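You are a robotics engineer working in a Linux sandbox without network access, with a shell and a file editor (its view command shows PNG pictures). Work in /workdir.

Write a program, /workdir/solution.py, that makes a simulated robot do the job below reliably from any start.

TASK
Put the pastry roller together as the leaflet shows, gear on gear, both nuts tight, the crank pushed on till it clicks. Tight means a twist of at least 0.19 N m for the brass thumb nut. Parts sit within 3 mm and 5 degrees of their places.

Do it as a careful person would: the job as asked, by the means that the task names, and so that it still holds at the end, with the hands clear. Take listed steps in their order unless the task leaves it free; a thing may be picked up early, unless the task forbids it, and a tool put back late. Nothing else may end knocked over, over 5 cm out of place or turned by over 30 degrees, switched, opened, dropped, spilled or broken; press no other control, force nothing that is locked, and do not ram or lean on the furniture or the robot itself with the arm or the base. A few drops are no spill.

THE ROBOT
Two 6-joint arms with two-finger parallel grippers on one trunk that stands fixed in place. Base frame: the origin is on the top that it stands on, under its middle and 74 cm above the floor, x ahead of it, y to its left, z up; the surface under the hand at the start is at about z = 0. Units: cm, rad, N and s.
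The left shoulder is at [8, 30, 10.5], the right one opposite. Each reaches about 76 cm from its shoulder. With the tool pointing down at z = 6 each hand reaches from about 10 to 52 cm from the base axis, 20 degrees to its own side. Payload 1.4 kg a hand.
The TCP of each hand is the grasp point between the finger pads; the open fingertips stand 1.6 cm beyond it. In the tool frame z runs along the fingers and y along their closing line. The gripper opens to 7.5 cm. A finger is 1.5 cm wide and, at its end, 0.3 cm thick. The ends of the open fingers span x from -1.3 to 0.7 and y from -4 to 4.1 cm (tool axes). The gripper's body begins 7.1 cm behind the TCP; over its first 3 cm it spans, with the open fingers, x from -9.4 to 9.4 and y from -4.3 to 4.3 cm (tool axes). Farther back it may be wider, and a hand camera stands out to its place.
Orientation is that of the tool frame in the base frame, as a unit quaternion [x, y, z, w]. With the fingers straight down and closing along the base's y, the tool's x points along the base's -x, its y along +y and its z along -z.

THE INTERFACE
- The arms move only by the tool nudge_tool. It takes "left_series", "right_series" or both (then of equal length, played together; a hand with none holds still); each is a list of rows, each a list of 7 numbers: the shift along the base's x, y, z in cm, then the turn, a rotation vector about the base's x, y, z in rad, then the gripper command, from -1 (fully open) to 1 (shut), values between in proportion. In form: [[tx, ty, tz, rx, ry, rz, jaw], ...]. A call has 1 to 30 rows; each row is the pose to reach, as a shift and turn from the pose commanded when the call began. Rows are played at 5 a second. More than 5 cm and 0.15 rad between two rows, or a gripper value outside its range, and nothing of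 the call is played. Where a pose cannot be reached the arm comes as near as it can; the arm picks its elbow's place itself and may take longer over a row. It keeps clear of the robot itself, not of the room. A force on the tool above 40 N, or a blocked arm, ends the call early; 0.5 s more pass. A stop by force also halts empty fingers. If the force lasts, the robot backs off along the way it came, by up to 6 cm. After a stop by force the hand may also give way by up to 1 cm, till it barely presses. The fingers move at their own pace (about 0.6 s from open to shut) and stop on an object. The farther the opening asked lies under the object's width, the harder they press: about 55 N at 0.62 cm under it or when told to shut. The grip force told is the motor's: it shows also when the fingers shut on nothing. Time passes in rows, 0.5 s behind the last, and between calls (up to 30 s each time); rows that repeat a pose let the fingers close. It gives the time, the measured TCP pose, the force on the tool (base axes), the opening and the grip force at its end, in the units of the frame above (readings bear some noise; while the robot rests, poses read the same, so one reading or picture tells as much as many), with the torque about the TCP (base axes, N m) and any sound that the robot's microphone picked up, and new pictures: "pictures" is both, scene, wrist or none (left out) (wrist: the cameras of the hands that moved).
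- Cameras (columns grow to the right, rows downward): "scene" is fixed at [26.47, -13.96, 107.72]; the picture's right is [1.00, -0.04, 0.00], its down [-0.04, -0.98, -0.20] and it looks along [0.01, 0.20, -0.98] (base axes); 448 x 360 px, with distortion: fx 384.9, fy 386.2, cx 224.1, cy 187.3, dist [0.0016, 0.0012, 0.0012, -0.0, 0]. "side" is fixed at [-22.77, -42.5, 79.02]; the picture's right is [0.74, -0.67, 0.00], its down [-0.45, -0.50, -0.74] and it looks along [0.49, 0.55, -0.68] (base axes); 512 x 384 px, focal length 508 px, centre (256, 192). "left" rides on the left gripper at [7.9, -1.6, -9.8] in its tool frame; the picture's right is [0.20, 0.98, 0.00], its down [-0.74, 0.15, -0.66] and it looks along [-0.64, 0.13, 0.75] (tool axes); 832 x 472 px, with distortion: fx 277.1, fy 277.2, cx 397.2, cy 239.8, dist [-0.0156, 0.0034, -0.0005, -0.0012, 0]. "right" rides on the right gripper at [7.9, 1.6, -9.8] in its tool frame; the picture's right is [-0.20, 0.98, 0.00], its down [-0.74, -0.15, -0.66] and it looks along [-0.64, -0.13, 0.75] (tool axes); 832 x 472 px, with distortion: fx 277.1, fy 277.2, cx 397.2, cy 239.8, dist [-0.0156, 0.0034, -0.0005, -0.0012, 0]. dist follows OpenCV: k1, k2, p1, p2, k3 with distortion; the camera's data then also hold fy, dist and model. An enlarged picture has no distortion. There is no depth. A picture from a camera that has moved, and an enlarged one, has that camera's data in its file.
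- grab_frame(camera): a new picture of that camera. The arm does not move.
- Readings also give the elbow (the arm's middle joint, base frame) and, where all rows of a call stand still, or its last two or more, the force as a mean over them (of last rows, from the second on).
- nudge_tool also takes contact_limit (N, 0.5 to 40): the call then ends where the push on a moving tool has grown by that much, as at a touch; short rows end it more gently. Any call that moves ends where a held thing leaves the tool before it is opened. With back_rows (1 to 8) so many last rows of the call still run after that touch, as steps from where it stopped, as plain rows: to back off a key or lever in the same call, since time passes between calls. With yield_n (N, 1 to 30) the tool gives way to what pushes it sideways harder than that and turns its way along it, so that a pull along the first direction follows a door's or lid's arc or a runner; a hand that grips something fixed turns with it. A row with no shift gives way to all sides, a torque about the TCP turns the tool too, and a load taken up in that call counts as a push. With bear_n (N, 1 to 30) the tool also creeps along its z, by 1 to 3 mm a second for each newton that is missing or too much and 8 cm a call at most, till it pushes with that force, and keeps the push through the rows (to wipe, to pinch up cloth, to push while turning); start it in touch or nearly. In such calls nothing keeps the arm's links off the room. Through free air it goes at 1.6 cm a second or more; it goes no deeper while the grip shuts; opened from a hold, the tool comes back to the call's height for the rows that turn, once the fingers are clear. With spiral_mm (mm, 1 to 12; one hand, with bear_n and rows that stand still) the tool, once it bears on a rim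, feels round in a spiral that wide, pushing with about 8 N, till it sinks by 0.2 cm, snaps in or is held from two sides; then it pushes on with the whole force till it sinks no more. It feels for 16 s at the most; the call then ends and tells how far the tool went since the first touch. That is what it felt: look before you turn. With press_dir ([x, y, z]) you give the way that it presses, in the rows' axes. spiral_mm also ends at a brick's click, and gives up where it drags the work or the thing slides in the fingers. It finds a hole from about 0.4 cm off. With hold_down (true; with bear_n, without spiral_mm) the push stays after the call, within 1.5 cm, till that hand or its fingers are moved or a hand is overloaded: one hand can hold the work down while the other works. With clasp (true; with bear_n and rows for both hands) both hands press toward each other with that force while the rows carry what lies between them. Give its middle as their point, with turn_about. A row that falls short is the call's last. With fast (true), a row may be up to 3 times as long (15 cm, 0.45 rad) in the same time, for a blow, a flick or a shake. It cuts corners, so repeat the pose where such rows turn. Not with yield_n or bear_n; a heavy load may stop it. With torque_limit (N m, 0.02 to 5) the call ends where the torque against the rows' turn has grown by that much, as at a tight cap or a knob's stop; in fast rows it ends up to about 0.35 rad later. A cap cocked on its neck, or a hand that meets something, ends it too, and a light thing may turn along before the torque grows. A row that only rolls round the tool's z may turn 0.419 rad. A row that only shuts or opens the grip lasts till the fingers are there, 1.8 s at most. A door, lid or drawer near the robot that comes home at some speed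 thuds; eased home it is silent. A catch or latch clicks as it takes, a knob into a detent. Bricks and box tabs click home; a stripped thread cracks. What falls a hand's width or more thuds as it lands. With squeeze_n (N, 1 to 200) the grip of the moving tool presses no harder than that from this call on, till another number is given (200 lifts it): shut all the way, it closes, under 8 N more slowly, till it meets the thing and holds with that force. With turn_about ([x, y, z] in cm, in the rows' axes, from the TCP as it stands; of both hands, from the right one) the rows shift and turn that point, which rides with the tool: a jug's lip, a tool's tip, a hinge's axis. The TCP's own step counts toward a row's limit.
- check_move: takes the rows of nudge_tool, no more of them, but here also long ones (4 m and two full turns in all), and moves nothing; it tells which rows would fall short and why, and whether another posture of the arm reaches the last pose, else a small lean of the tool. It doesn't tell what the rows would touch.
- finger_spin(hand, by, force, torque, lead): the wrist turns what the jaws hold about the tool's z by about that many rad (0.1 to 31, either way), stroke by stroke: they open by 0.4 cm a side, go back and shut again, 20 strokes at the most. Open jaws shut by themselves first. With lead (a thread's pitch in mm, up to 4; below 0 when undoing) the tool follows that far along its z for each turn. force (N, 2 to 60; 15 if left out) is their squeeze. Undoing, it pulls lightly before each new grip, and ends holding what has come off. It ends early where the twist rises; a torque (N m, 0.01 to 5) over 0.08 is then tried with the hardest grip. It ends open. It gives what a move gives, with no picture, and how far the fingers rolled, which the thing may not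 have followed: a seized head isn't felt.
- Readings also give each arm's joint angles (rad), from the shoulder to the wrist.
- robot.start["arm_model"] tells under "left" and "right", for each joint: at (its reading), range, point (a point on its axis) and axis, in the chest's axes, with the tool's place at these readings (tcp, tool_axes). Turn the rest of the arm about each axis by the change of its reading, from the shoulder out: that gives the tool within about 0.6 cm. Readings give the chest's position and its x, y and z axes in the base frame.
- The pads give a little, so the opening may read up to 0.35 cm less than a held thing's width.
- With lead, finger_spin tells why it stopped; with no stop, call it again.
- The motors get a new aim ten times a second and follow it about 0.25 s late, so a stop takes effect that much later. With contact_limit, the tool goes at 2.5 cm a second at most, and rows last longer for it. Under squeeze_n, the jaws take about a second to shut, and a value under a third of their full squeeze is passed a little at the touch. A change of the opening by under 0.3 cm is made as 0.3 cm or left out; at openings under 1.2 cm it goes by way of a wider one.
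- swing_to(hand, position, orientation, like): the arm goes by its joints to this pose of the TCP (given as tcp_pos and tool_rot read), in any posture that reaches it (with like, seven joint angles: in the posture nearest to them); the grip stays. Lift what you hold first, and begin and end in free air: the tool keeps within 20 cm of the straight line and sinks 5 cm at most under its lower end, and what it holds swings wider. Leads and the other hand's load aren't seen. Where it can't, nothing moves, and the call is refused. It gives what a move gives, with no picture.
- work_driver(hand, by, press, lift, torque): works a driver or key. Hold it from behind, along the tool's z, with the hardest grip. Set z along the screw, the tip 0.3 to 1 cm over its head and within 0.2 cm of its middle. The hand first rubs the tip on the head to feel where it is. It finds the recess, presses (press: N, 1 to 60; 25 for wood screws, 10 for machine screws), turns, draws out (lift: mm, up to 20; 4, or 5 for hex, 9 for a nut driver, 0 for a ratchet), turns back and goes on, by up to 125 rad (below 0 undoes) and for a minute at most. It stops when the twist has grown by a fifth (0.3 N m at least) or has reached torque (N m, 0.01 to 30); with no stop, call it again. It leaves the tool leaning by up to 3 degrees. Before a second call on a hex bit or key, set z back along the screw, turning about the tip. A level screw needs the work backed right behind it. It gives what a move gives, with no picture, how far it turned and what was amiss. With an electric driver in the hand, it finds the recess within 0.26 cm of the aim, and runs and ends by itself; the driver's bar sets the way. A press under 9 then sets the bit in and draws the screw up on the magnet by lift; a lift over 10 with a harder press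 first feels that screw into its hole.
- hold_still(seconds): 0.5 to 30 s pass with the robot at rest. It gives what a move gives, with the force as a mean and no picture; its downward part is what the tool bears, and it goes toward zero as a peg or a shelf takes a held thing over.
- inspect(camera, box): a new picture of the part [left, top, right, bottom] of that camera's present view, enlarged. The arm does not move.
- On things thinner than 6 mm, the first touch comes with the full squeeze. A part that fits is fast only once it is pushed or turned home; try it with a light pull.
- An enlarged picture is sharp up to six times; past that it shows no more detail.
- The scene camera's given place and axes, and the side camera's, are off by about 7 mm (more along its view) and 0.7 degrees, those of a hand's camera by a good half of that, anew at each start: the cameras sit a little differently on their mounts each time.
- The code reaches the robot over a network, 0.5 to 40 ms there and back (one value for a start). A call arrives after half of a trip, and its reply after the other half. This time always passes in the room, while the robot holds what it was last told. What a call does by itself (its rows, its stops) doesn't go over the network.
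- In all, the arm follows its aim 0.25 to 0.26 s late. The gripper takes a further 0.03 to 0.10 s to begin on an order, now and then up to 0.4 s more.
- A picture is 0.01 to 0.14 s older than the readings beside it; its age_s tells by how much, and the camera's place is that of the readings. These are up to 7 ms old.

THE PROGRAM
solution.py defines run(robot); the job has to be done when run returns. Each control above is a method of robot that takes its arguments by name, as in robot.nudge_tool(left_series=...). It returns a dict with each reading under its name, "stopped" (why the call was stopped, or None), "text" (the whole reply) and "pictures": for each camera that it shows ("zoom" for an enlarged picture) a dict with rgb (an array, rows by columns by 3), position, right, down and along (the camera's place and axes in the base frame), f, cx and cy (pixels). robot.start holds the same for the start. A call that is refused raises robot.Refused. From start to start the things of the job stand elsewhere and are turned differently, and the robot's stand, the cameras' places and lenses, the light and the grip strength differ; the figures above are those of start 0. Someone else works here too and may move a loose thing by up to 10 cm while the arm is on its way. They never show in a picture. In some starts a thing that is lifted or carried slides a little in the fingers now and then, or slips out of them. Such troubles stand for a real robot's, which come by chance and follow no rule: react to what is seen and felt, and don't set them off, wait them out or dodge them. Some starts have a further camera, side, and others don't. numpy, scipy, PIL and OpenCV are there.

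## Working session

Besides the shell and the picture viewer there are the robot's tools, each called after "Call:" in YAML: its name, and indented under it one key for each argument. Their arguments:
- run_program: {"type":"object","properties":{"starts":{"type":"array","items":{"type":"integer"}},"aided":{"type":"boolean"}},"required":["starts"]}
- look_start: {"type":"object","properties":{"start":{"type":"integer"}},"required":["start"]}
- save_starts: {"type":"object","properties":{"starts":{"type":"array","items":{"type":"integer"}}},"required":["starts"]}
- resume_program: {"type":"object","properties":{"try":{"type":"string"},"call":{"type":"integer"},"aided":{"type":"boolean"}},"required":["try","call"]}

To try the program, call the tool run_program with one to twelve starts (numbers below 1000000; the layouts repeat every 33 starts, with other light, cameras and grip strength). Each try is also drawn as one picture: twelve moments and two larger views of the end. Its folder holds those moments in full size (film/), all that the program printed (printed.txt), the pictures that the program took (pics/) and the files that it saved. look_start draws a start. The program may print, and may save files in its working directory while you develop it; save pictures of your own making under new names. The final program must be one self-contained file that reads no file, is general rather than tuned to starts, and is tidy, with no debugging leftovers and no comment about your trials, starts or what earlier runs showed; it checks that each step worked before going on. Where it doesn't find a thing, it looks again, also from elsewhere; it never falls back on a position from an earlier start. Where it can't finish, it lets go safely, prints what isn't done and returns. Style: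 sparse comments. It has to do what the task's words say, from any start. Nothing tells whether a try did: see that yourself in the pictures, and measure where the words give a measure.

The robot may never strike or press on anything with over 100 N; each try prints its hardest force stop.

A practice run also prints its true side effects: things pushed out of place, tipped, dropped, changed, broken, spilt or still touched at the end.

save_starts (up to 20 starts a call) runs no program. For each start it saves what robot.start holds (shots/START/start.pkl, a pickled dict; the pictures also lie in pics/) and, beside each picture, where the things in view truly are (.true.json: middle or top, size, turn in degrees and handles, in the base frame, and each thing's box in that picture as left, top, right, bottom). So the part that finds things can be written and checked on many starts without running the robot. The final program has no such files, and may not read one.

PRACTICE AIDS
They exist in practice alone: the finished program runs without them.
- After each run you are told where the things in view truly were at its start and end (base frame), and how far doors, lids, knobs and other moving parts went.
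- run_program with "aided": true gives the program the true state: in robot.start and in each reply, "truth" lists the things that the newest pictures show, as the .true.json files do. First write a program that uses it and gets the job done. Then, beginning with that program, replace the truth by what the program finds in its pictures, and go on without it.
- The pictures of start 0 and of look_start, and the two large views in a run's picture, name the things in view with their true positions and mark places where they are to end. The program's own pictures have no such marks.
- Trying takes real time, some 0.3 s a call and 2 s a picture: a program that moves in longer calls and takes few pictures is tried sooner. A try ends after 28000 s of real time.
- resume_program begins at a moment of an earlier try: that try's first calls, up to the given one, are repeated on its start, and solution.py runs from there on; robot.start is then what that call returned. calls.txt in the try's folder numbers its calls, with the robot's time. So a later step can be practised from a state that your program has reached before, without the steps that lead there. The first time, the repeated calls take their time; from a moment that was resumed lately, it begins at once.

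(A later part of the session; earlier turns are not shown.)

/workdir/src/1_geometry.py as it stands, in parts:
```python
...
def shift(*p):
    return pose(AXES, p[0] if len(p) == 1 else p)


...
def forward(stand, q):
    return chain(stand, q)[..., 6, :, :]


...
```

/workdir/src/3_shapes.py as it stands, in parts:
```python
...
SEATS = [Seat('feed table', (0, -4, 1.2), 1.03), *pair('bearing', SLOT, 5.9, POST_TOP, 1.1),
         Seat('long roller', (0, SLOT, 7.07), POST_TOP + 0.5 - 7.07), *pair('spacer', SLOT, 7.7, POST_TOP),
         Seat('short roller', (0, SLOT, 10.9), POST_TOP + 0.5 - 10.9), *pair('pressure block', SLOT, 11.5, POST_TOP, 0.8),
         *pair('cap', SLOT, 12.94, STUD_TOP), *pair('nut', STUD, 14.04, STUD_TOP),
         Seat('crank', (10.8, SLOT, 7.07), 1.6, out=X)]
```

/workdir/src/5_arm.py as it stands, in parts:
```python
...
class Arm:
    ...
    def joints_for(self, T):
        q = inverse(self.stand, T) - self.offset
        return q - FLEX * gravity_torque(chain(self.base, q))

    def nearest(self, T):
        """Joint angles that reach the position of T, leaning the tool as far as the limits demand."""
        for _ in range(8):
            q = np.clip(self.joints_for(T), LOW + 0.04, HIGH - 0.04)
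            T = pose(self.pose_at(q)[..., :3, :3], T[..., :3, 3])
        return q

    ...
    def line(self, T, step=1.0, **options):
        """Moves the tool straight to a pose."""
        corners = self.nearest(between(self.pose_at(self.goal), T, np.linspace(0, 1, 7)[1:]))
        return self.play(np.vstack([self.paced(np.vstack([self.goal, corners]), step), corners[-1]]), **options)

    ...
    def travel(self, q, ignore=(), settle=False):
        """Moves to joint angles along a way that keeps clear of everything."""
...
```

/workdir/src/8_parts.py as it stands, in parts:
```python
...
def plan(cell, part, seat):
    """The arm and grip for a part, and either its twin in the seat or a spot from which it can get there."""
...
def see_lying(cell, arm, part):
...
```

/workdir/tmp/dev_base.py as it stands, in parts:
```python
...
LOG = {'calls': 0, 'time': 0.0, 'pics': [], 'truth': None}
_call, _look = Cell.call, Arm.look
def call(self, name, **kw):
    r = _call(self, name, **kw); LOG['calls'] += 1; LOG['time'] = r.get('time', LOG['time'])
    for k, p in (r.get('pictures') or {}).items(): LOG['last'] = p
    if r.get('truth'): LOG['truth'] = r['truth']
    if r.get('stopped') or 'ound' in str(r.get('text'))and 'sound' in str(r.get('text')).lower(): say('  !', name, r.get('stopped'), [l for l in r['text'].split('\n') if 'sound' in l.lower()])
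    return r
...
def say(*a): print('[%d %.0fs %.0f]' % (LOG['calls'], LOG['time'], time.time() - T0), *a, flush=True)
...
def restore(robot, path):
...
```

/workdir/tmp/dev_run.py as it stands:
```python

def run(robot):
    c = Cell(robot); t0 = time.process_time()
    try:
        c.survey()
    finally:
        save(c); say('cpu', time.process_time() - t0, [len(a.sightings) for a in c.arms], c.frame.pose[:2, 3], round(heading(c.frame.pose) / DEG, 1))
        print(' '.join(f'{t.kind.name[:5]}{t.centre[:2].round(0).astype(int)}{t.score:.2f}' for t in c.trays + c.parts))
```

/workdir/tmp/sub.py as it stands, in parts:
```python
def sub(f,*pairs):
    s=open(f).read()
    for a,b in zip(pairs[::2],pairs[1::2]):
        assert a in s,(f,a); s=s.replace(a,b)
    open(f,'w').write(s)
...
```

```bash
cd /workdir && cat src/8_parts.py tmp/dev_base.py tmp/x1.py build.sh tmp/v.py tmp/off2.py tmp/sub.py
```

```text
# ---------------------------------------------------------- handling parts

def ease(arm, part, tools, away, spare):
    """How freely the hand, open by spare cm, gets to each tool pose from a shift away; -inf where it can't."""
    shape, tools = tools.shape[:-2], tools.reshape(-1, 4, 4)
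    _, firsts, copies = np.unique(tools.round(2) + 0.0, axis=0, return_index=True, return_inverse=True)
    q = arm.joints_for(np.array([np.eye(4), shift(away)])[:, None] @ tools[firsts])
    slack, gaps = leeway(q).min(0), np.ones(len(firsts))
    for postures in q:
        good = (slack > 0.07) & (gaps > 0.08)
        if good.any():
            gaps[good] = np.minimum(gaps[good], arm.gaps(postures[good], part.kind.width + spare, [part], False, 0.7, True))
    scores = 2 * np.minimum(slack, 0.25) + 0.5 * np.minimum(gaps, 0.6) + np.abs(tools[firsts, 2, 2])
    return np.where((slack > 0.07) & (gaps > 0.08), scores, -np.inf)[copies].reshape(shape)


def lying_ease(cell, part, poses):
    """By pose, then arm and grip."""
    return np.hstack([ease(arm, part, poses[:, None] @ part.kind.grips, 4 * Z, 1.5) for arm in cell.arms])


def seat_ease(cell, part, seat):
    """By twin, then arm and grip."""
    tools = cell.frame.pose @ seat.pose @ shift(seat.release * seat.out) @ part.kind.twins[:, None] @ part.kind.grips
    away = cell.frame.pose[:3, :3] @ seat.out * (seat.depth - seat.release + 0.5)
    return np.hstack([ease(arm, part, tools, away, 0.7) for arm in cell.arms])


def free_spots(cell, part, count):
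    """Poses in which a part can be laid on the bare table between the trays."""
    random, ys = np.random.default_rng(0), sorted(tray.centre[1] for tray in cell.trays)
    poses = flat(random.uniform(10, 45, 1500), random.uniform(*ys, 1500), random.uniform(0, 7, 1500), -TRAY_FLOOR)
    poses = poses @ np.array(part.kind.rests)[random.integers(len(part.kind.rests), size=1500)]
    return poses[clearance([(part.model, poses)], cell.things([part]), 2.6, floor=False) > 2.5][:count]


def plan(cell, part, seat):
    """The arm and grip for a part, and either its twin in the seat or a spot from which it can get there."""
    taking, seating = lying_ease(cell, part, part.pose[None])[0], seat_ease(cell, part, seat)
    worth, spot = seating.max(0), None
    if not np.isfinite(taking + worth).any():
        spots = free_spots(cell, part, 120)
        laying = lying_ease(cell, part, spots)
        for _ in range(3):
            onward = (laying + (laying + worth).max(1, keepdims=True)) / 3
            worth = onward.max(0)
            if np.isfinite(taking + worth).any():
                spot = spots[onward[:, np.argmax(taking + worth)].argmax()]
                break
        else:
            raise Failed(f'no hand can bring the {part.kind.name} to its place')
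    best = np.argmax(taking + worth)
    arm, grip = divmod(best, len(part.kind.grips))
    return cell.arms[arm], part.kind.grips[grip], part.kind.twins[seating[:, best].argmax()], spot


def see_lying(cell, arm, part):
    picture = arm.look(part.points, 1.5)
    picture.blockers = cell.things([part])
    spread = lying(part.pose, 0.4, 0.5 / part.model.radius, 0.12, 0.4 * DEG)
    T, _, found = fit([picture], part.model, capture([picture], part.model, part.pose, spread, 0.3, 200), spread, 0.2, part.pose)
    say('see_lying', part.kind.name, round(found, 2), merit([picture], part.model, T[None], 0.2), twist(inv(part.pose) @ T))
    part.pose = T


def see_held(cell, arm, picture, slide, swing):
    """Finds how the part sits in the fingers."""
    part, T = arm.held, arm.tool @ arm.grip
    picture.blockers = cell.things()
    M = inv(arm.grip)
    spread = spread_of((slide, 0.05, slide), (0.8 * DEG, swing, 0.8 * DEG), M[:3, 3] + M[:3, 2], M[:3, :3])
    T, _, found = fit([picture], part.model, T, spread, 1.5 * slide)
    say('see_held', round(found, 2), twist(inv(arm.tool @ arm.grip) @ T) * [1, 1, 1, 57, 57, 57])
    arm.grip, part.pose = inv(arm.tool) @ T, T


def pick(cell, arm, part, grip):
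    cell.other(arm).park()
    arm.width, arm.trim = min(7.5, part.kind.width + 1.5), np.zeros(6)
    arm.travel(arm.nearest(shift(0, 0, 4) @ part.pose @ grip))
    see_lying(cell, arm, part)
    arm.reach(part.pose @ grip, 0.15)
    arm.jaws(0)
    say('gripped', arm.opening, arm.miss())
    arm.held, arm.grip, arm.trim = part, inv(arm.tool) @ part.pose, np.zeros(6)
    arm.grip[1, 3] -= (arm.grip @ grip)[1, 3]
    see_held(cell, arm, arm.look(part.points, 0.8), 0.15, 2 * DEG)
    arm.line(shift(0, 0, 4) @ arm.tool)
    J = arm.yielding(arm.q, apply(arm.tool @ arm.grip, part.model.centre[None])[0], Z); say('weight', part.kind.weight + J @ (arm.goal - arm.q) / (J @ J))


def let_go(arm, spare, away):
    arm.held.pose, width, arm.held = arm.tool @ arm.grip, arm.held.kind.width, None
    arm.jaws(width + spare)
    arm.trim = np.zeros(6)
    arm.line(shift(away) @ arm.pose_at(arm.goal), 1.2)


def lay_down(cell, arm, spot):
    arm.travel(arm.nearest(shift(0, 0, 4) @ spot @ inv(arm.grip)), settle=True)
    arm.learn(0.8)
    arm.line(shift(0, 0, -0.2) @ spot @ inv(arm.grip), 0.6, settle=True)
    say('laid', arm.miss())
    part = arm.held
    let_go(arm, 1.5, 5 * Z)
    part.pose = spot


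def see_seat(cell, arm, seat, rough):
    """Measures the held part and the frame about its seat in one picture."""
    part, F = arm.held, cell.frame.pose
    part.pose = arm.tool @ arm.grip
    entry = F @ seat.pose @ shift(seat.out * (seat.depth - 1))
    picture = arm.look(np.vstack([part.points, apply(entry, part.model.points)]), 6 if rough else 1.5)
    see_held(cell, arm, picture, 0.1 if rough else 0.04, DEG)
    picture.blockers = cell.things([cell.frame]) + [(part.model, part.pose)]
    size = 0.4 if rough else 0.08
    spread = spread_of((size, size, 0.1), (0.25 * DEG, 0.25 * DEG, 4 * size * DEG), seat.pose[:3, 3] + seat.out * seat.depth)
    T, _, found = fit([picture], FRAME, F, spread, 1.5 * size)
    say('see_frame', round(found, 2), twist(inv(F @ seat.pose) @ T @ seat.pose) * [1, 1, 1, 57, 57, 57])
    cell.place_frame(T)


def seated(cell, arm, seat, twin, out):
    """The tool pose that holds the part so many cm out of its seat."""
    return cell.frame.pose @ seat.pose @ shift(out * seat.out) @ twin @ inv(arm.grip)


def offset(cell, arm, seat, twin):
    return twist(inv(cell.frame.pose @ seat.pose) @ arm.tool @ arm.grip @ inv(twin)) * [1, 1, 1, 57, 57, 57]


def line_up(cell, arm, seat, twin):
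    tool = functools.partial(seated, cell, arm, seat, twin)
    arm.reach(tool(seat.depth + 0.35), 0.3)
    see_seat(cell, arm, seat, False)
    if norm(np.cross(offset(cell, arm, seat, twin)[:3], seat.out)) > 0.04:
        arm.reach(tool(seat.depth + 0.3))
    say('before', offset(cell, arm, seat, twin))


def approach(cell, arm, seat, twin):
    arm.travel(arm.nearest(seated(cell, arm, seat, twin, seat.depth + (3.4 if seat.kind.width == 2.7 else 1.5))), settle=True)
    arm.learn(0.8)
    see_seat(cell, arm, seat, True)


def insert(cell, arm, seat, twin):
    tool, off, part = functools.partial(seated, cell, arm, seat, twin), functools.partial(offset, cell, arm, seat, twin), arm.held
    approach(cell, arm, seat, twin)
    for attempt in range(6):
        line_up(cell, arm, seat, twin)
        arm.line(tool(seat.depth - 0.7), 0.3)
        say('after', off())
        if off()[:3] @ seat.out > seat.depth - 0.25:
            arm.play(arm.goal, settle=True)
            say('trembled', off())
        if off()[:3] @ seat.out < seat.depth - 0.25:
            break
        see_seat(cell, arm, seat, False)
        say('stuck', off())
    else:
        raise Failed(f'the {part.kind.name} did not go in')
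    heights = np.linspace(0, seat.release, 8)
    gaps = arm.gaps(arm.nearest(np.array([tool(h) for h in heights])), part.kind.width + 0.7, load=False)
    release = heights[np.argmax(np.r_[gaps[:-1], 1] > 0.15)]
    arm.line(tool(release - 0.2), 0.7)
    say('seated', release, off(), arm.reading['force'])
    if off()[:3] @ seat.out > release + 0.2:
        arm.play(arm.goal, settle=True)
        say('seated', release, off(), arm.reading['force'])
    let_go(arm, 0.7, Z * max(2.5, seat.depth - release + 2))
    part.seat = seat.pose @ twin
    cell.place_frame(cell.frame.pose)
    picture = arm.look(part.points, 2)


def fetch(cell, seat):
    """Takes a part for a seat in a grip that fits there."""
    part = next(part for part in cell.parts if part.kind is seat.kind and part.seat is None)
    for _ in range(5):
        t0 = time.process_time()
        arm, grip, twin, spot = plan(cell, part, seat)
        say('FETCH', part.kind.name, arm.side, grip[:3, 3], grip[:3, 2], rotvec(twin[:3, :3]) / DEG, spot is not None and (spot[:2, 3], heading(spot) / DEG), 'cpu %.1f' % (time.process_time() - t0))
        pick(cell, arm, part, grip)
        if spot is None:
            return arm, twin
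        lay_down(cell, arm, spot)
    raise Failed(f'the {part.kind.name} could not be taken')


def mount(cell, seat):
    arm, twin = fetch(cell, seat)
    insert(cell, arm, seat, twin)


# ---- development only
import pickle, time, os, traceback
np.set_printoptions(precision=2, suppress=True, linewidth=200)
NAMES={'brass bearing':'bearing','spacer block':'spacer','pressure block':'pressure block','long-axle roller':'long roller','short-axle roller':'short roller','feed table':'feed table','cheek cap':'cap','crank':'crank','brass thumb nut':'nut','dough roller frame':'frame'}
LOG = {'calls': 0, 'time': 0.0, 'pics': [], 'truth': None}
_call, _look = Cell.call, Arm.look
def call(self, name, **kw):
    r = _call(self, name, **kw); LOG['calls'] += 1; LOG['time'] = r.get('time', LOG['time'])
    for k, p in (r.get('pictures') or {}).items(): LOG['last'] = p
    if r.get('truth'): LOG['truth'] = r['truth']
    if r.get('stopped') or 'ound' in str(r.get('text'))and 'sound' in str(r.get('text')).lower(): say('  !', name, r.get('stopped'), [l for l in r['text'].split('\n') if 'sound' in l.lower()])
    return r
def look(self, *a, **k):
    p = _look(self, *a, **k); n = len(LOG['pics']); LOG['pics'].append(n); p.number = LOG['calls']
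    os.makedirs('shots', exist_ok=True)
    d = dict(LOG['last']); d['rgb'] = cv2.imencode('.png', np.asarray(d['rgb'], np.uint8))[1]
    pickle.dump(dict(data=d, side=self.side, q=self.q, opening=self.opening, camera=self.camera, tool=self.tool, white=self.white, truth=LOG['last'] and LOG['truth'],
        held=self.held and (self.held.kind.name, self.grip), things=[(t.kind.name, t.pose) for t in [self.cell.frame] + self.cell.parts if t and t is not self.held]), open('shots/%04d.pkl' % LOG['calls'], 'wb'))
    return p
Cell.call, Arm.look = call, look
T0 = time.time()
def say(*a): print('[%d %.0fs %.0f]' % (LOG['calls'], LOG['time'], time.time() - T0), *a, flush=True)
def save(c, name=''):
    th = lambda t: {**{k: v for k, v in t.__dict__.items() if k not in ('kind', 'model')}, 'kind': t.kind.name}
    keep = 'errors goal aim lead trim width grip white given_mount used lens base'.split()
    st = dict(frame=th(c.frame), trays=[th(t) for t in c.trays], parts=[th(t) for t in c.parts], calls=LOG['calls'],
              arms=[{**{k: getattr(a, k) for k in keep}, 'q': a.q, 'opening': a.opening, 'held': a.held and c.parts.index(a.held)} for a in c.arms])
    pickle.dump(st, open('state_%d.pkl' % LOG['calls'], 'wb')); say('saved', name)
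def restore(robot, path):
    st = pickle.load(open(path, 'rb')); now = robot.start
    class Fake: start = pickle.load(open('/workdir/shots/0/start.pkl', 'rb'))
    c = Cell(Fake); c.robot = robot; c.fixtures = [TRUNK, FAR_SIDE]; LOG['calls'] = st['calls']
    def th(d):
        t = Thing(KINDS[d['kind']], d['pose']); t.__dict__.update({k: v for k, v in d.items() if k != 'kind'}); return t
    c.frame, c.trays, c.parts = th(st['frame']), [th(d) for d in st['trays']], [th(d) for d in st['parts']]
    for a, d in zip(c.arms, st['arms']):
        a.__dict__.update(d); a.calibrate(a.errors); a.held = None if d['held'] is None else c.parts[d['held']]
        a.housing = camera_model(a.given_mount); a.finger_sighting = True
    return c

def truth(c, *names):
    t = c.call('grab_frame', camera='scene').get('truth') or []
    t = t if isinstance(t, list) else t['things']
    F = [x for x in t if 'frame' in x['name']]
    if F:
        F = flat(*F[0]['centre'][:2], F[0]['yaw'] * DEG)
        print('   TRUE', '; '.join(f"{x['name'][-9:]} {apply(inv(F), np.array([x['centre']]))[0].round(1)} {x.get('foot_top_z')} t{x.get('tilt')}" for x in t if x['name'] in NAMES and np.all(np.abs(apply(inv(F), np.array([x['centre']]))[0][:2]) < (20, 8)) and 'frame' not in x['name']))

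def run(robot):
    c = restore(robot, '/workdir/runs/018_start0/state_340.pkl')
    for a in c.arms: a.errors[8] += .3; a.calibrate(a.errors)
    for t in [c.frame] + c.trays + c.parts: t.pose = shift(0, 0, .3) @ t.pose
    try:
        for seat in SEATS[3:11]:
            mount(c, seat); save(c)
    finally:
        for a in c.arms: a.held or a.park()
        truth(c); save(c)
#!/bin/sh
cd /workdir
if [ "$1" = final ]; then cat src/*.py > solution.py; else cat src/*.py tmp/dev_base.py ${1:-tmp/dev_run.py} > solution.py; fi
python -m py_compile solution.py
exec(open('/workdir/tmp/off2.py').read())
run=sys.argv[1];ims=[]
for n in sys.argv[3:]:
    p=shot('/workdir/runs/%s/shots/%04d.pkl'%(run,int(n)));s=p.s
    items=[(KINDS[k].model,T) for k,T in s['things']]
    if s['held']: items.append((KINDS[s['held'][0]].model,s['tool']@s['held'][1]))
    k=int(sys.argv[2].split('x')[0])/p.size[0];im=None
    for it in items if 'n' not in sys.argv[2] else []:
        p.blockers=[o for o in items if o is not it];im=draw(p,[it],k,im)
    ims.append(draw(p,[],k,im))
sheet(ims,int(sys.argv[2].split('x')[1][0]))
exec(open('/workdir/tmp/lib.py').read())
class Fake: start = pickle.load(open('/workdir/shots/0/start.pkl', 'rb'))
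def state(path):
    st = pickle.load(open(path, 'rb'))
    c = Cell(Fake); c.fixtures = [TRUNK, FAR_SIDE]
    def th(d):
        t = Thing(KINDS[d['kind']], d['pose']); t.__dict__.update({k: v for k, v in d.items() if k != 'kind'}); return t
    c.frame, c.trays, c.parts = th(st['frame']), [th(d) for d in st['trays']], [th(d) for d in st['parts']]
    for a, d in zip(c.arms, st['arms']):
        a.__dict__.update(d); a.calibrate(a.errors); a.held = None if d['held'] is None else c.parts[d['held']]
        a.housing = camera_model(a.given_mount)
    return c
def shot(path, c=None):
    s = pickle.load(open(path, 'rb')); d = dict(s['data']); d['rgb'] = cv2.imdecode(d['rgb'], -1)
    p = Picture(d, s['camera'], [(fingers_model(round(s['opening'], 1)), s['tool']), (PALM, s['tool'])], s['white']); p.s = s; p.q = s['q']
    if c: p.arm = c.arms[s['side'] == 'right']; p.arm.update(p)
    return p
def laststate(run): return sorted(glob.glob(f'/workdir/runs/{run}/state_*.pkl'), key=lambda f: int(f.split('_')[-1][:-4]))
def sub(f,*pairs):
    s=open(f).read()
    for a,b in zip(pairs[::2],pairs[1::2]):
        assert a in s,(f,a); s=s.replace(a,b)
    open(f,'w').write(s)
def cut(f,a,b,new):
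    s=open(f).read();i=s.index(a);j=s.index(b,i) if b else len(s);open(f,'w').write(s[:i]+new+s[j:])
```

```bash
cd /workdir && ./build.sh tmp/x1.py && (nohup sh -c 'for i in $(seq 1 40); do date; top -b -n1 | head -12; sleep 30; done' > tmp/top.log 2>&1 &) ; echo ok
```

```text
ok
```

Call:
resume_program:
  try: "018_start0"
  call: 340
  aided: true

```text
start 0: the program crashed; ended at 1132 s after 105 calls; force stops 0; side effects: roller spacer0 is still touched; picture: runs/019_start0/film.png
truly, at the start (base frame, cm): dough roller frame middle [37.4, 11.5, 7.8], turned -179.0 degrees; brass bearing middle [24.0, 43.4, 1.3], turned -90.0 degrees; brass bearing middle [30.8, 43.4, 1.3], turned -90.0 degrees; spacer block middle [24.0, 37.0, 2.3], turned -90.0 degrees; spacer block middle [30.8, 37.0, 2.3], turned -90.0 degrees; pressure block middle [24.0, 30.6, 1.1], turned -90.0 degrees; pressure block middle [30.8, 30.6, 1.1], turned -90.0 degrees; long-axle roller middle [30.3, -18.1, 2.3], turned 172.0 degrees; short-axle roller middle [23.5, -15.9, 2.3], turned 171.0 degrees; feed table middle [41.5, -14.1, 4.2], turned -98.0 degrees; cheek cap middle [41.5, 43.6, 1.0], turned -90.0 degrees; cheek cap middle [41.5, 37.8, 1.0], turned -90.0 degrees; crank middle [38.8, -26.9, 1.5], turned -8.0 degrees; brass thumb nut middle [38.0, 31.0, 1.2], turned -90.0 degrees; brass thumb nut middle [44.5, 31.0, 1.2], turned -90.0 degrees; grey tray middle [34.5, 37.0, 0.6], turned -90.0 degrees
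truly, at the end (base frame, cm): dough roller frame middle [29.5, 12.1, 7.8], turned 68.0 degrees; brass bearing middle [24.5, 5.0, 7.1], turned -112.0 degrees; brass bearing middle [30.8, 20.7, 7.1], turned -112.0 degrees; spacer block middle [24.6, 4.8, 17.1], turned -113.0 degrees; spacer block middle [30.8, 37.0, 2.3], turned -90.0 degrees; pressure block middle [24.0, 30.6, 1.1], turned -90.0 degrees; pressure block middle [30.8, 30.6, 1.1], turned -90.0 degrees; long-axle roller middle [27.9, 13.4, 7.4], turned -22.0 degrees; short-axle roller middle [23.5, -15.9, 2.3], turned 172.0 degrees; feed table middle [33.3, 10.6, 5.3], turned -112.0 degrees; cheek cap middle [41.5, 43.6, 1.0], turned -90.0 degrees; cheek cap middle [41.5, 37.8, 1.0], turned -90.0 degrees; crank middle [38.8, -26.9, 1.5], turned -8.0 degrees; brass thumb nut middle [38.0, 31.0, 1.2], turned -90.0 degrees; brass thumb nut middle [44.5, 31.0, 1.2], turned -90.0 degrees; yellow t-shirt middle [21.2, -50.0, 2.2], its own corners (two of the hem, then the upper outer ends) [[16.1, -52.3, 0.3], [21.6, -49.4, 0.2], [24.4, -56.2, 0.1], [16.8, -38.5, 0.2]], the middle of its top edge [25.7, -46.5, 0.2], 22% lying open
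3] after [-0.24 -0.31  7.23 -1.79  1.04 -0.05]
[433 1106s 568] trembled [-0.18 -0.27  7.08 -1.54  0.99  0.08]
[434 1106s 569] see_held 0.64 [-0.    0.01 -0.    0.1  -0.02 -0.06]
[434 1106s 569] see_frame 0.49 [-0.02  0.1   0.12 -0.12  0.2   0.12]
[434 1106s 569] stuck [-0.19 -0.38  6.95 -1.32  0.78 -0.1 ]
[435 1110s 575]     learn [ 0.18 -0.18  2.94] [ -3.1    1.03 112.88 -70.37   1.65   0.1 ] [ -6.77 -29.98  40.   -40.    -4.25 -11.23]
[436 1114s 580]     learn [ 0.14 -0.23  2.85] [  0.82  -1.12 111.84 -70.29  -2.53   3.53] [ -9.25 -29.16  40.   -40.    -2.93 -11.15]
[437 1117s 585]     learn [ 0.01 -0.31  2.81] [  6.28  -0.33 109.42 -68.66  -2.62  -1.38] [ -8.83 -29.72  40.   -40.    -4.19  -9.38]
[438 1117s 586] see_held 0.61 [ 0.   -0.    0.   -0.05 -0.02  0.03]
[438 1117s 586] see_frame 0.52 [ 0.01 -0.01  0.09  0.06 -0.05 -0.1 ]
[439 1120s 591]     learn [ 0.04 -0.15  2.81] [ -0.84  -0.75 110.64 -73.47   3.41  -2.46] [ -6.32 -29.85  40.   -40.    -5.24  -9.93]
[440 1124s 596]     learn [ 0.13 -0.17  2.83] [ -0.41   1.16 108.81 -69.32  -1.69   2.88] [ -6.99 -30.45  40.   -40.    -2.51 -11.9 ]
[441 1127s 601]     learn [ 0.12 -0.28  2.87] [  0.02  -0.1  111.31 -67.85   1.78  -0.29] [ -7.19 -29.86  40.   -40.    -3.36 -10.46]
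[441 1127s 601] before [-0.29 -0.34  8.39 -2.02  1.38 -0.07]
[442 1129s 604] after [-0.24 -0.21  7.21 -1.63  1.12 -0.04]
[443 1132s 608] trembled [-0.16 -0.25  7.18 -1.69  0.88  0.  ]
[444 1132s 608] see_held 0.63 [-0.    0.   -0.    0.09  0.03 -0.01]
[444 1132s 609] see_frame 0.53 [ 0.03 -0.04 -0.1   0.14  0.04  0.09]
[444 1132s 609] stuck [-0.2  -0.18  7.28 -1.75  0.87 -0.11]
   TRUE s bearing [-8.5  2.   7.1] [6.2, 8.0] t0; s bearing [8.5 2.  7.1] [6.2, 8.0] t0; cer block [-8.6  1.8 17.1] [15.1, 19.1] t2; ure block [17.6  5.7  1.1] [0.4, 1.9] t0; le roller [0.6 2.  7.4] [5.3, 9.5] t90; eed table [ 0.  -4.1  5.3] [1.5, 9.0] t0
[445 1132s 609] saved 
Traceback (most recent call last):
  File "solution.py", line 1539, in run
    mount(c, seat); save(c)
    ~~~~~^^^^^^^^^
  File "solution.py", line 1482, in mount
    insert(cell, arm, seat, twin)
    ~~~~~~^^^^^^^^^^^^^^^^^^^^^^^
  File "solution.py", line 1451, in insert
    raise Failed(f'the {part.kind.name} did not go in')
<run_path>.Failed: the spacer did not go in
```

```bash
cd /workdir && head -70 runs/019_start0/printed.txt; ls runs/019_start0 runs/019_start0/shots; sed -n 1,60p tmp/top.log; tail -30 tmp/top.log
```

```text
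[340 0s 239] FETCH long roller right [ 0.  -0.   0.6] [-0.  0. -1.] [-30.   0.   0.] (array([14.35,  4.67]), np.float64(-96.60009114598388)) cpu 1.1
[343 881s 247] see_lying long roller 0.52 [0.91] [-0.12 -0.09 -0.24  0.    0.    0.  ]
[344 886s 251]     learn [-0.04 -0.05  0.  ] [ 0.32  2.16 -2.67  0.51  0.36 -0.1 ] [0. 0. 0. 0. 0. 0.]
[345 887s 253] gripped 3.55 [-0.05 -0.04  0.  ]
[346 887s 253] see_held 0.55 [-0.01  0.01 -0.01 -0.01  0.12 -0.17]
[347 889s 256] weight 3.5295258100586704
[349 898s 269]     learn [-0.01  0.    0.13] [ 0.34  5.5  -2.31  1.56 -0.2  -3.72] [0. 0. 0. 0. 0. 0.]
[350 903s 276] laid [-0.05 -0.32  0.19]
[352 906s 280] FETCH long roller left [-2.8  0.   0.6] [ 0.  0. -1.] [-10.   0.   0.] False cpu 0.2
[357 921s 295] see_lying long roller 0.47 [0.79] [ 0.34 -0.07 -0.2   0.   -0.   -0.  ]
[358 926s 299]     learn [-0.02  0.08  0.02] [-1.79  2.34 -1.99 -1.12  2.12  1.41] [0. 0. 0. 0. 0. 0.]
[359 927s 300] gripped 3.55 [0.02 0.1  0.02]
[360 927s 301] see_held 0.44 [-0.05  0.01  0.03  0.02 -0.05  0.5 ]
[361 929s 304] weight 4.746338223785801
[364 944s 325]     learn [-0.    0.15 -0.16] [-3.3  -0.33 -5.07  0.37 -1.19  0.59] [0. 0. 0. 0. 0. 0.]
[365 944s 325] see_held 0.5 [ 0.    0.02 -0.06 -0.03  0.37  0.04]
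[365 944s 326] see_frame 0.45 [ 0.06 -0.04 -0.02 -0.03  0.16 -0.11]
[366 947s 331]     learn [ 0.11 -0.02  0.01] [ 0.77 -1.71  1.73  2.3  -3.96 -0.9 ] [-2.64 -0.26 -4.05  0.3  -0.95  0.47]
[367 947s 331] see_held 0.49 [ 0.   -0.01  0.01  0.01 -0.12 -0.17]
[367 947s 331] see_frame 0.51 [-0.    0.01 -0.02  0.17  0.21  0.17]
[368 951s 336]     learn [-0.01  0.02 -0.  ] [-0.66 -1.4   1.5  -2.35  0.51 -1.06] [-2.03 -1.63 -2.67  2.14 -4.12 -0.25]
[368 951s 336] before [ 0.01  0.02  6.63  0.16 -0.02 -0.03]
[369 953s 339] after [-0.11  0.01  5.56  0.06  0.03 -0.19]
[370 955s 342] seated 0.0 [-0.13 -0.01 -0.06 -0.28  0.    0.14] [-0.5, 1.6, -0.9]
[373 959s 347] saved 
[373 959s 347] FETCH spacer left [0.   0.64 3.24] [-0.   -0.34 -0.94] [0. 0. 0.] False cpu 0.0
[375 964s 351] see_lying spacer 0.61 [0.91] [-0.02 -0.    0.01 -0.    0.   -0.  ]
[376 965s 353]     learn [-0.09 -0.13  2.08] [  3.75  26.66  70.14 -96.91   0.43   4.7 ] [0. 0. 0. 0. 0. 0.]
[377 966s 354]     learn [-0.09 -0.13  2.08] [  3.75  26.66  70.14 -96.91   0.43   4.7 ] [  3.    21.33  40.   -40.     0.35   3.76]
[378 967s 355]     learn [-0.21 -0.17  1.68] [  3.52   6.06  68.26 -95.14   1.29  -1.43] [  4.88  34.66  40.   -40.     0.56   6.12]
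[379 968s 356] gripped 2.62 [-0.16 -0.14  1.69]
[380 968s 357] see_held 0.52 [-0.02 -0.05 -0.    0.41 -0.03  0.47]
[381 970s 360] weight 0.3898008439543321
[383 978s 372]     learn [0.32 0.04 2.97] [  -7.37  -53.47  186.62 -125.99   -2.08  -11.6 ] [0. 0. 0. 0. 0. 0.]
[384 978s 373] see_held 0.72 [ 0.01 -0.06 -0.04 -0.16  0.06  0.04]
[384 978s 373] see_frame 0.5 [ 0.03  0.03  0.    0.04 -0.04 -0.26]
[385 982s 379]     learn [ 0.18 -0.08  2.95] [ -2.42   2.56 111.92 -71.89  -2.89  -0.04] [ -5.9  -40.    40.   -40.    -1.66  -9.28]
[386 986s 384]     learn [ 0.15 -0.14  2.95] [ -2.     4.07 109.86 -68.24   1.23  -7.46] [ -7.83 -37.96  40.   -40.    -3.97  -9.31]
[387 989s 389]     learn [ 0.02 -0.2   3.03] [  0.98   3.87 113.87 -72.97   2.08   2.06] [ -8.83 -35.92  40.   -40.    -3.36 -13.04]
[388 989s 390] see_held 0.63 [-0.01  0.02  0.02 -0.1   0.01  0.  ]
[388 989s 390] see_frame 0.5 [-0.02 -0.04 -0.03 -0.31 -0.02 -0.05]
[389 992s 396]     learn [ 0.1  -0.28  2.96] [  2.39   1.26 112.98 -69.18  -1.24  -0.37] [ -8.44 -34.37  40.   -40.    -2.53 -12.21]
[390 996s 401]     learn [ 0.08 -0.3   2.97] [  2.5   -0.31 115.23 -71.39  -0.3    1.98] [ -6.53 -33.36  40.   -40.    -3.52 -12.51]
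[391 999s 406]     learn [ 0.11 -0.21  2.92] [ -0.89  -2.18 116.19 -74.77   1.67   1.52] [ -5.28 -33.52  40.   -40.    -3.66 -11.52]
[391 999s 406] before [-0.24 -0.3   8.44 -1.83  1.28  0.08]
[392 1001s 409] after [-0.22 -0.3   7.36 -1.82  1.28  0.08]
[393 1004s 414] trembled [-0.2  -0.36  7.31 -2.04  1.1  -0.02]
[394 1004s 415] see_held 0.67 [-0.    0.01  0.    0.03  0.07  0.05]
[394 1004s 415] see_frame 0.54 [-0.   -0.04 -0.02 -0.13 -0.01  0.07]
[394 1004s 415] stuck [-0.2  -0.32  7.34 -1.88  1.19 -0.04]
[395 1008s 421]     learn [ 0.17 -0.12  3.03] [ -2.68   5.41 111.19 -69.77  -0.66   0.42] [ -5.63 -34.39  40.   -40.    -3.   -10.91]
[396 1011s 426]     learn [ 0.09 -0.18  2.97] [ -0.37   4.55 109.82 -69.17   0.6   -0.96] [ -7.78 -30.06  40.   -40.    -3.52 -10.58]
[397 1014s 431]     learn [ 0.07 -0.26  2.85] [  0.29   1.09 109.2  -68.06   3.36  -1.66] [ -7.96 -27.79  40.   -40.    -3.22 -11.06]
[398 1014s 432] see_held 0.65 [-0.   -0.    0.01 -0.07 -0.06 -0.06]
[398 1014s 432] see_frame 0.55 [-0.01  0.06  0.01  0.14 -0.02  0.15]
[399 1018s 437]     learn [ 0.16 -0.21  2.89] [  0.06   0.79 111.19 -69.38  -2.2    1.68] [ -7.84 -27.35  40.   -40.    -1.88 -11.72]
[400 1021s 442]     learn [ 0.12 -0.2   2.84] [ -0.06  -1.67 112.31 -72.31  -0.98   2.01] [ -7.79 -26.72  40.   -40.    -3.64 -10.38]
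[401 1025s 447]     learn [ 0.08 -0.22  2.84] [  1.65  -1.83 112.53 -72.4   -0.52  -2.19] [ -7.82 -27.56  40.   -40.    -4.13  -9.37]
[401 1025s 447] before [-0.24 -0.27  8.35 -1.84  1.09 -0.23]
[402 1026s 449] after [-0.26 -0.3   7.18 -1.6   1.02 -0.22]
[403 1030s 453] trembled [-0.23 -0.26  7.12 -1.57  0.95  0.04]
[404 1030s 454] see_held 0.67 [-0.    0.01 -0.    0.14  0.1   0.06]
[404 1030s 454] see_frame 0.49 [-0.01  0.01  0.01 -0.08  0.   -0.19]
[404 1030s 454] stuck [-0.22 -0.27  7.1  -1.36  1.04  0.29]
[405 1033s 459]     learn [ 0.25 -0.37  2.86] [ -1.27  -5.71 116.22 -67.52   1.31  -0.74] [ -7.16 -28.29  40.   -40.    -4.34 -10.25]
[406 1037s 464]     learn [ 0.18 -0.4   2.9 ] [  2.12  -4.29 116.25 -67.87  -1.11   2.19] [ -8.18 -32.86  40.   -40.    -3.29 -10.84]
[407 1040s 469]     learn [ 0.18 -0.25  2.78] [ -0.6   -3.99 112.29 -69.46  -0.18  -2.06] [ -7.12 -35.    40.   -40.    -3.85  -9.74]
[408 1040s 469] see_held 0.64 [-0.   -0.    0.   -0.05  0.03  0.01]
[408 1040s 469] see_frame 0.53 [-0.01  0.05  0.04 -0.06  0.03  0.19]
[409 1044s 475]     learn [ 0.11 -0.2   2.91] [  2.69  -0.55 113.58 -72.61  -5.15   1.14] [ -7.36 -36.6   40.   -40.    -3.92 -10.56]
runs/019_start0:
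calls.txt
film
film.png
pics
printed.txt
shots
solution.py
state_373.pkl
state_445.pkl

runs/019_start0/shots:
0343.pkl
0346.pkl
0357.pkl
0360.pkl
0365.pkl
0367.pkl
0373.pkl
0375.pkl
0380.pkl
0384.pkl
0388.pkl
0394.pkl
0398.pkl
0404.pkl
0408.pkl
0414.pkl
0418.pkl
0424.pkl
0428.pkl
0434.pkl
0438.pkl
0444.pkl
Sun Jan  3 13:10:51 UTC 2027
top - 13:10:52 up  3:16,  0 users,  load average: 0.06, 0.05, 0.01
Tasks: 80 total, 1 running, 79 sleep, 0 d-sleep, 0 stopped, 0 zombie
%Cpu(s):  0.0 us,  0.0 sy,  0.0 ni, 95.2 id,  0.0 wa,  0.0 hi,  0.0 si,  4.8 st 
MiB Mem :   3984.7 total,   3610.1 free,    311.6 used,    284.7 buff/cache     
MiB Swap:      0.0 total,      0.0 free,      0.0 used.   3673.1 avail Mem 

  PID USER      PR  NI    VIRT    RES    SHR S  %CPU  %MEM     TIME+ COMMAND
    1 root      10 -10   65368  13220   9900 S   5.0   0.3   0:29.03 process_a+
    2 root      20   0       0      0      0 S   0.0   0.0   0:00.00 kthreadd
    3 root      20   0       0      0      0 S   0.0   0.0   0:00.00 pool_work+
    4 root       0 -20       0      0      0 I   0.0   0.0   0:00.00 kworker/R+
    5 root       0 -20       0      0      0 I   0.0   0.0   0:00.00 kworker/R+
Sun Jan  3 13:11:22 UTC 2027
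top - 13:11:22 up  3:17,  0 users,  load average: 0.03, 0.05, 0.00
Tasks: 84 total, 1 running, 83 sleep, 0 d-sleep, 0 stopped, 0 zombie
%Cpu(s):  0.0 us,  0.0 sy,  0.0 ni,100.0 id,  0.0 wa,  0.0 hi,  0.0 si,  0.0 st 
MiB Mem :   3984.7 total,   3524.4 free,    368.0 used,    314.0 buff/cache     
MiB Swap:      0.0 total,      0.0 free,      0.0 used.   3616.7 avail Mem 

  PID USER      PR  NI    VIRT    RES    SHR S  %CPU  %MEM     TIME+ COMMAND
    1 root      10 -10   65388  13236   9900 S   5.0   0.3   0:29.09 process_a+
    2 root      20   0       0      0      0 S   0.0   0.0   0:00.00 kthreadd
    3 root      20   0       0      0      0 S   0.0   0.0   0:00.00 pool_work+
    4 root       0 -20       0      0      0 I   0.0   0.0   0:00.00 kworker/R+
    5 root       0 -20       0      0      0 I   0.0   0.0   0:00.00 kworker/R+
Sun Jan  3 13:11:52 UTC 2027
top - 13:11:52 up  3:17,  0 users,  load average: 0.02, 0.04, 0.00
Tasks: 84 total, 1 running, 83 sleep, 0 d-sleep, 0 stopped, 0 zombie
%Cpu(s):  0.0 us,  0.0 sy,  0.0 ni,100.0 id,  0.0 wa,  0.0 hi,  0.0 si,  0.0 st 
MiB Mem :   3984.7 total,   3566.6 free,    358.3 used,    281.4 buff/cache     
MiB Swap:      0.0 total,      0.0 free,      0.0 used.   3626.4 avail Mem 

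  PID USER      PR  NI    VIRT    RES    SHR S  %CPU  %MEM     TIME+ COMMAND
    1 root      10 -10   65388  13236   9900 S   0.0   0.3   0:29.14 process_a+
    2 root      20   0       0      0      0 S   0.0   0.0   0:00.00 kthreadd
    3 root      20   0       0      0      0 S   0.0   0.0   0:00.00 pool_work+
    4 root       0 -20       0      0      0 I   0.0   0.0   0:00.00 kworker/R+
    5 root       0 -20       0      0      0 I   0.0   0.0   0:00.00 kworker/R+
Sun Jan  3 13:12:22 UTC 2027
top - 13:12:22 up  3:18,  0 users,  load average: 0.01, 0.04, 0.00
Tasks: 84 total, 1 running, 83 sleep, 0 d-sleep, 0 stopped, 0 zombie
%Cpu(s):  0.0 us,  0.0 sy,  0.0 ni,100.0 id,  0.0 wa,  0.0 hi,  0.0 si,  0.0 st 
MiB Mem :   3984.7 total,   3564.9 free,    359.9 used,    281.5 buff/cache     
MiB Swap:      0.0 total,      0.0 free,      0.0 used.   3624.8 avail Mem 

  PID USER      PR  NI    VIRT    RES    SHR S  %CPU  %MEM     TIME+ COMMAND
    1 root      10 -10   65396  13240   9900 S   0.0   0.3   0:29.19 process_a+
    2 root      20   0       0      0      0 S   0.0   0.0   0:00.00 kthreadd
    3 root      20   0       0      0      0 S   0.0   0.0   0:00.00 pool_work+
    4 root       0 -20       0      0      0 I   0.0   0.0   0:00.00 kworker/R+
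    5 root       0 -20       0      0      0 I   0.0   0.0   0:00.00 kworker/R+
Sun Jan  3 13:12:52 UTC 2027
top - 13:12:52 up  3:18,  0 users,  load average: 0.00, 0.03, 0.00
Tasks: 83 total, 1 running, 82 sleep, 0 d-sleep, 0 stopped, 0 zombie
%Cpu(s):  0.0 us,  0.0 sy,  0.0 ni,100.0 id,  0.0 wa,  0.0 hi,  0.0 si,  0.0 st 
MiB Mem :   3984.7 total,   3625.7 free,    363.5 used,    217.1 buff/cache     
MiB Swap:      0.0 total,      0.0 free,      0.0 used.   3621.2 avail Mem 

  PID USER      PR  NI    VIRT    RES    SHR S  %CPU  %MEM     TIME+ COMMAND
    2 root      20   0       0      0      0 S   0.0   0.0   0:00.00 kthreadd
    3 root      20   0       0      0      0 S   0.0   0.0   0:00.00 pool_work+
    4 root       0 -20       0      0      0 I   0.0   0.0   0:00.00 kworker/R+
    5 root       0 -20       0      0      0 I   0.0   0.0   0:00.00 kworker/R+
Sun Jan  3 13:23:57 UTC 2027
top - 13:23:57 up  3:30,  0 users,  load average: 0.00, 0.01, 0.00
Tasks: 80 total, 1 running, 79 sleep, 0 d-sleep, 0 stopped, 0 zombie
%Cpu(s):  0.0 us,  0.0 sy,  0.0 ni,100.0 id,  0.0 wa,  0.0 hi,  0.0 si,  0.0 st 
MiB Mem :   3984.7 total,   3788.5 free,    274.6 used,     91.2 buff/cache     
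MiB Swap:      0.0 total,      0.0 free,      0.0 used.   3710.1 avail Mem 

  PID USER      PR  NI    VIRT    RES    SHR S  %CPU  %MEM     TIME+ COMMAND
    1 root      10 -10   65376  13224   9900 S   0.0   0.3   0:30.49 process_a+
    2 root      20   0       0      0      0 S   0.0   0.0   0:00.00 kthreadd
    3 root      20   0       0      0      0 S   0.0   0.0   0:00.00 pool_work+
    4 root       0 -20       0      0      0 I   0.0   0.0   0:00.00 kworker/R+
    5 root       0 -20       0      0      0 I   0.0   0.0   0:00.00 kworker/R+
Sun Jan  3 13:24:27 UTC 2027
top - 13:24:27 up  3:30,  0 users,  load average: 0.00, 0.01, 0.00
Tasks: 80 total, 1 running, 79 sleep, 0 d-sleep, 0 stopped, 0 zombie
%Cpu(s):  0.0 us,  0.0 sy,  0.0 ni,100.0 id,  0.0 wa,  0.0 hi,  0.0 si,  0.0 st 
MiB Mem :   3984.7 total,   3802.3 free,    267.2 used,     78.5 buff/cache     
MiB Swap:      0.0 total,      0.0 free,      0.0 used.   3717.5 avail Mem 

  PID USER      PR  NI    VIRT    RES    SHR S  %CPU  %MEM     TIME+ COMMAND
  444 root      20   0   26084  20468   5628 S   5.0   0.5   1:07.84 python3.13
    1 root      10 -10   65376  13224   9900 S   0.0   0.3   0:30.55 process_a+
    2 root      20   0       0      0      0 S   0.0   0.0   0:00.00 kthreadd
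    3 root      20   0       0      0      0 S   0.0   0.0   0:00.00 pool_work+
    4 root       0 -20       0      0      0 I   0.0   0.0   0:00.00 kworker/R+
```

View /workdir/runs/019_start0/film.png

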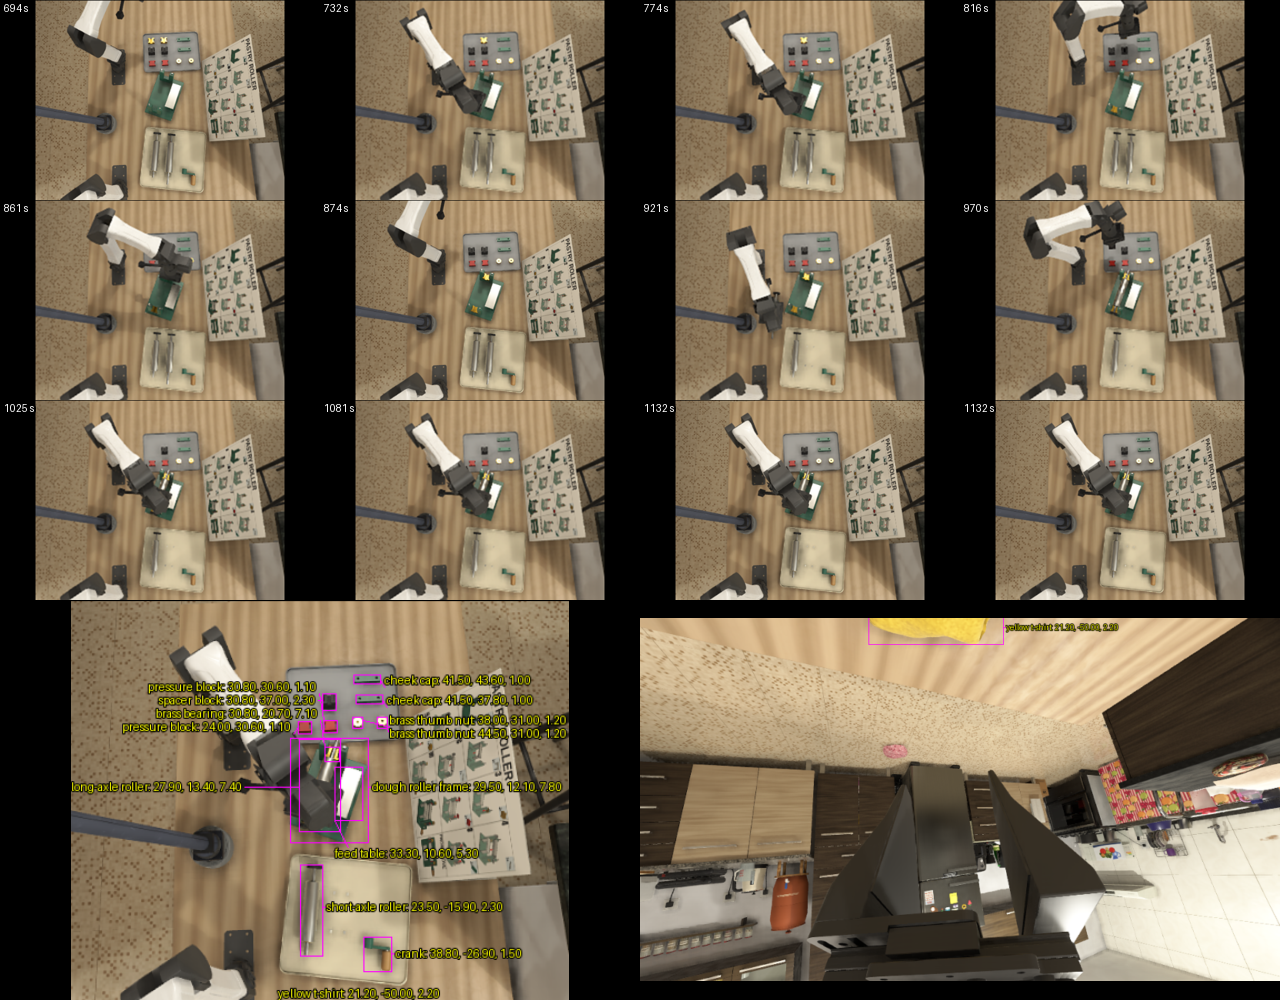

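```bash
cd /workdir && sed -n '338,392p' runs/019_start0/calls.txt | cut -c1-260; ls runs/019_start0/pics | head -30
```

```text
338 869.0 s inspect
339 873.3 s nudge_tool
340 873.6 s grab_frame
341 879.8 s nudge_tool
342 881.3 s nudge_tool
343 881.3 s inspect
344 885.8 s nudge_tool
345 887.1 s nudge_tool
346 887.1 s inspect
347 888.9 s nudge_tool
348 895.7 s nudge_tool
349 898.0 s nudge_tool
350 902.7 s nudge_tool
351 903.9 s nudge_tool
352 905.8 s nudge_tool
353 911.9 s nudge_tool
354 913.4 s nudge_tool
355 918.7 s nudge_tool
356 921.4 s nudge_tool
357 921.4 s inspect
358 925.8 s nudge_tool
359 926.9 s nudge_tool
360 926.9 s inspect
361 928.9 s nudge_tool
362 936.2 s nudge_tool
363 942.8 s nudge_tool
364 943.5 s nudge_tool
365 943.5 s inspect
366 947.3 s nudge_tool
367 947.3 s inspect
368 950.9 s nudge_tool
369 952.6 s nudge_tool
370 955.4 s nudge_tool
371 956.5 s nudge_tool
372 959.0 s nudge_tool
373 959.0 s inspect
374 963.6 s nudge_tool
375 963.6 s inspect
376 965.0 s nudge_tool
377 965.8 s nudge_tool
378 966.9 s nudge_tool
379 968.0 s nudge_tool
380 968.0 s inspect
381 970.4 s nudge_tool
382 977.1 s nudge_tool
383 978.1 s nudge_tool
384 978.1 s inspect
385 982.3 s nudge_tool
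386 985.6 s nudge_tool
387 989.0 s nudge_tool
388 989.0 s inspect
389 992.5 s nudge_tool
390 995.9 s nudge_tool
391 999.2 s nudge_tool
392 1000.9 s nudge_tool
396_scene.json
396_scene.png
399_zoom.json
399_zoom.png
402_zoom.json
402_zoom.png
414_zoom.json
414_zoom.png
417_zoom.json
417_zoom.png
422_zoom.json
422_zoom.png
424_zoom.json
424_zoom.png
430_zoom.json
430_zoom.png
432_zoom.json
432_zoom.png
437_zoom.json
437_zoom.png
442_zoom.json
442_zoom.png
446_zoom.json
446_zoom.png
452_zoom.json
452_zoom.png
456_zoom.json
456_zoom.png
463_zoom.json
463_zoom.png
```

```bash
cd /workdir && python - <<'E'
exec(open('tmp/sub.py').read())
sub('tmp/dev_base.py', """    r = _call(self, name, **kw); LOG['calls'] += 1; LOG['time'] = r.get('time', LOG['time'])
""", """    r = _call(self, name, **kw); LOG['calls'] += 1; before = LOG['time']; LOG['time'] = r.get('time', LOG['time'])
    if name == 'nudge_tool':
        n = len(kw.get('left_series') or kw.get('right_series'))
        extra = [l for l in r['text'].split('\\n') if l.strip() and not l.startswith(('left_', 'right_', 'time:', 'chest', 'truth'))]
        if LOG['time'] - before < n * .2 + .35 or LOG.get('verbose'): say('  short', n, round(LOG['time'] - before, 2), extra, [k for k in r if not k.startswith(('left', 'right'))])
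""")
E
cat > tmp/x1.py <<'E'

def run(robot):
    c = restore(robot, '/workdir/runs/019_start0/state_373.pkl')
    LOG['verbose'] = 1
    seat = SEATS[4]
    part = next(part for part in c.parts if part.kind is seat.kind and part.seat is None)
    arm, grip, twin, spot = plan(c, part, seat)
    arm.width, arm.trim = min(7.5, part.kind.width + 1.5), np.zeros(6)
    arm.travel(arm.nearest(shift(0, 0, 4) @ part.pose @ grip))
    see_lying(c, arm, part)
    T = part.pose @ grip
    say(arm.q, arm.joints_for(T), T)
    now = forward(arm.base, arm.aim)
    rows = [[0, 0, -z, 0, 0, 0, 0] for z in np.arange(.5, 6, .5)]
    r = robot.check_move(left_series=rows); print(r['text'])
    r = arm.line(T, settle=True); print(r['text'])
    say(arm.q, arm.goal)
    r = c.call('grab_frame', camera='scene')
E
./build.sh tmp/x1.py
```

```text
(no output)
```

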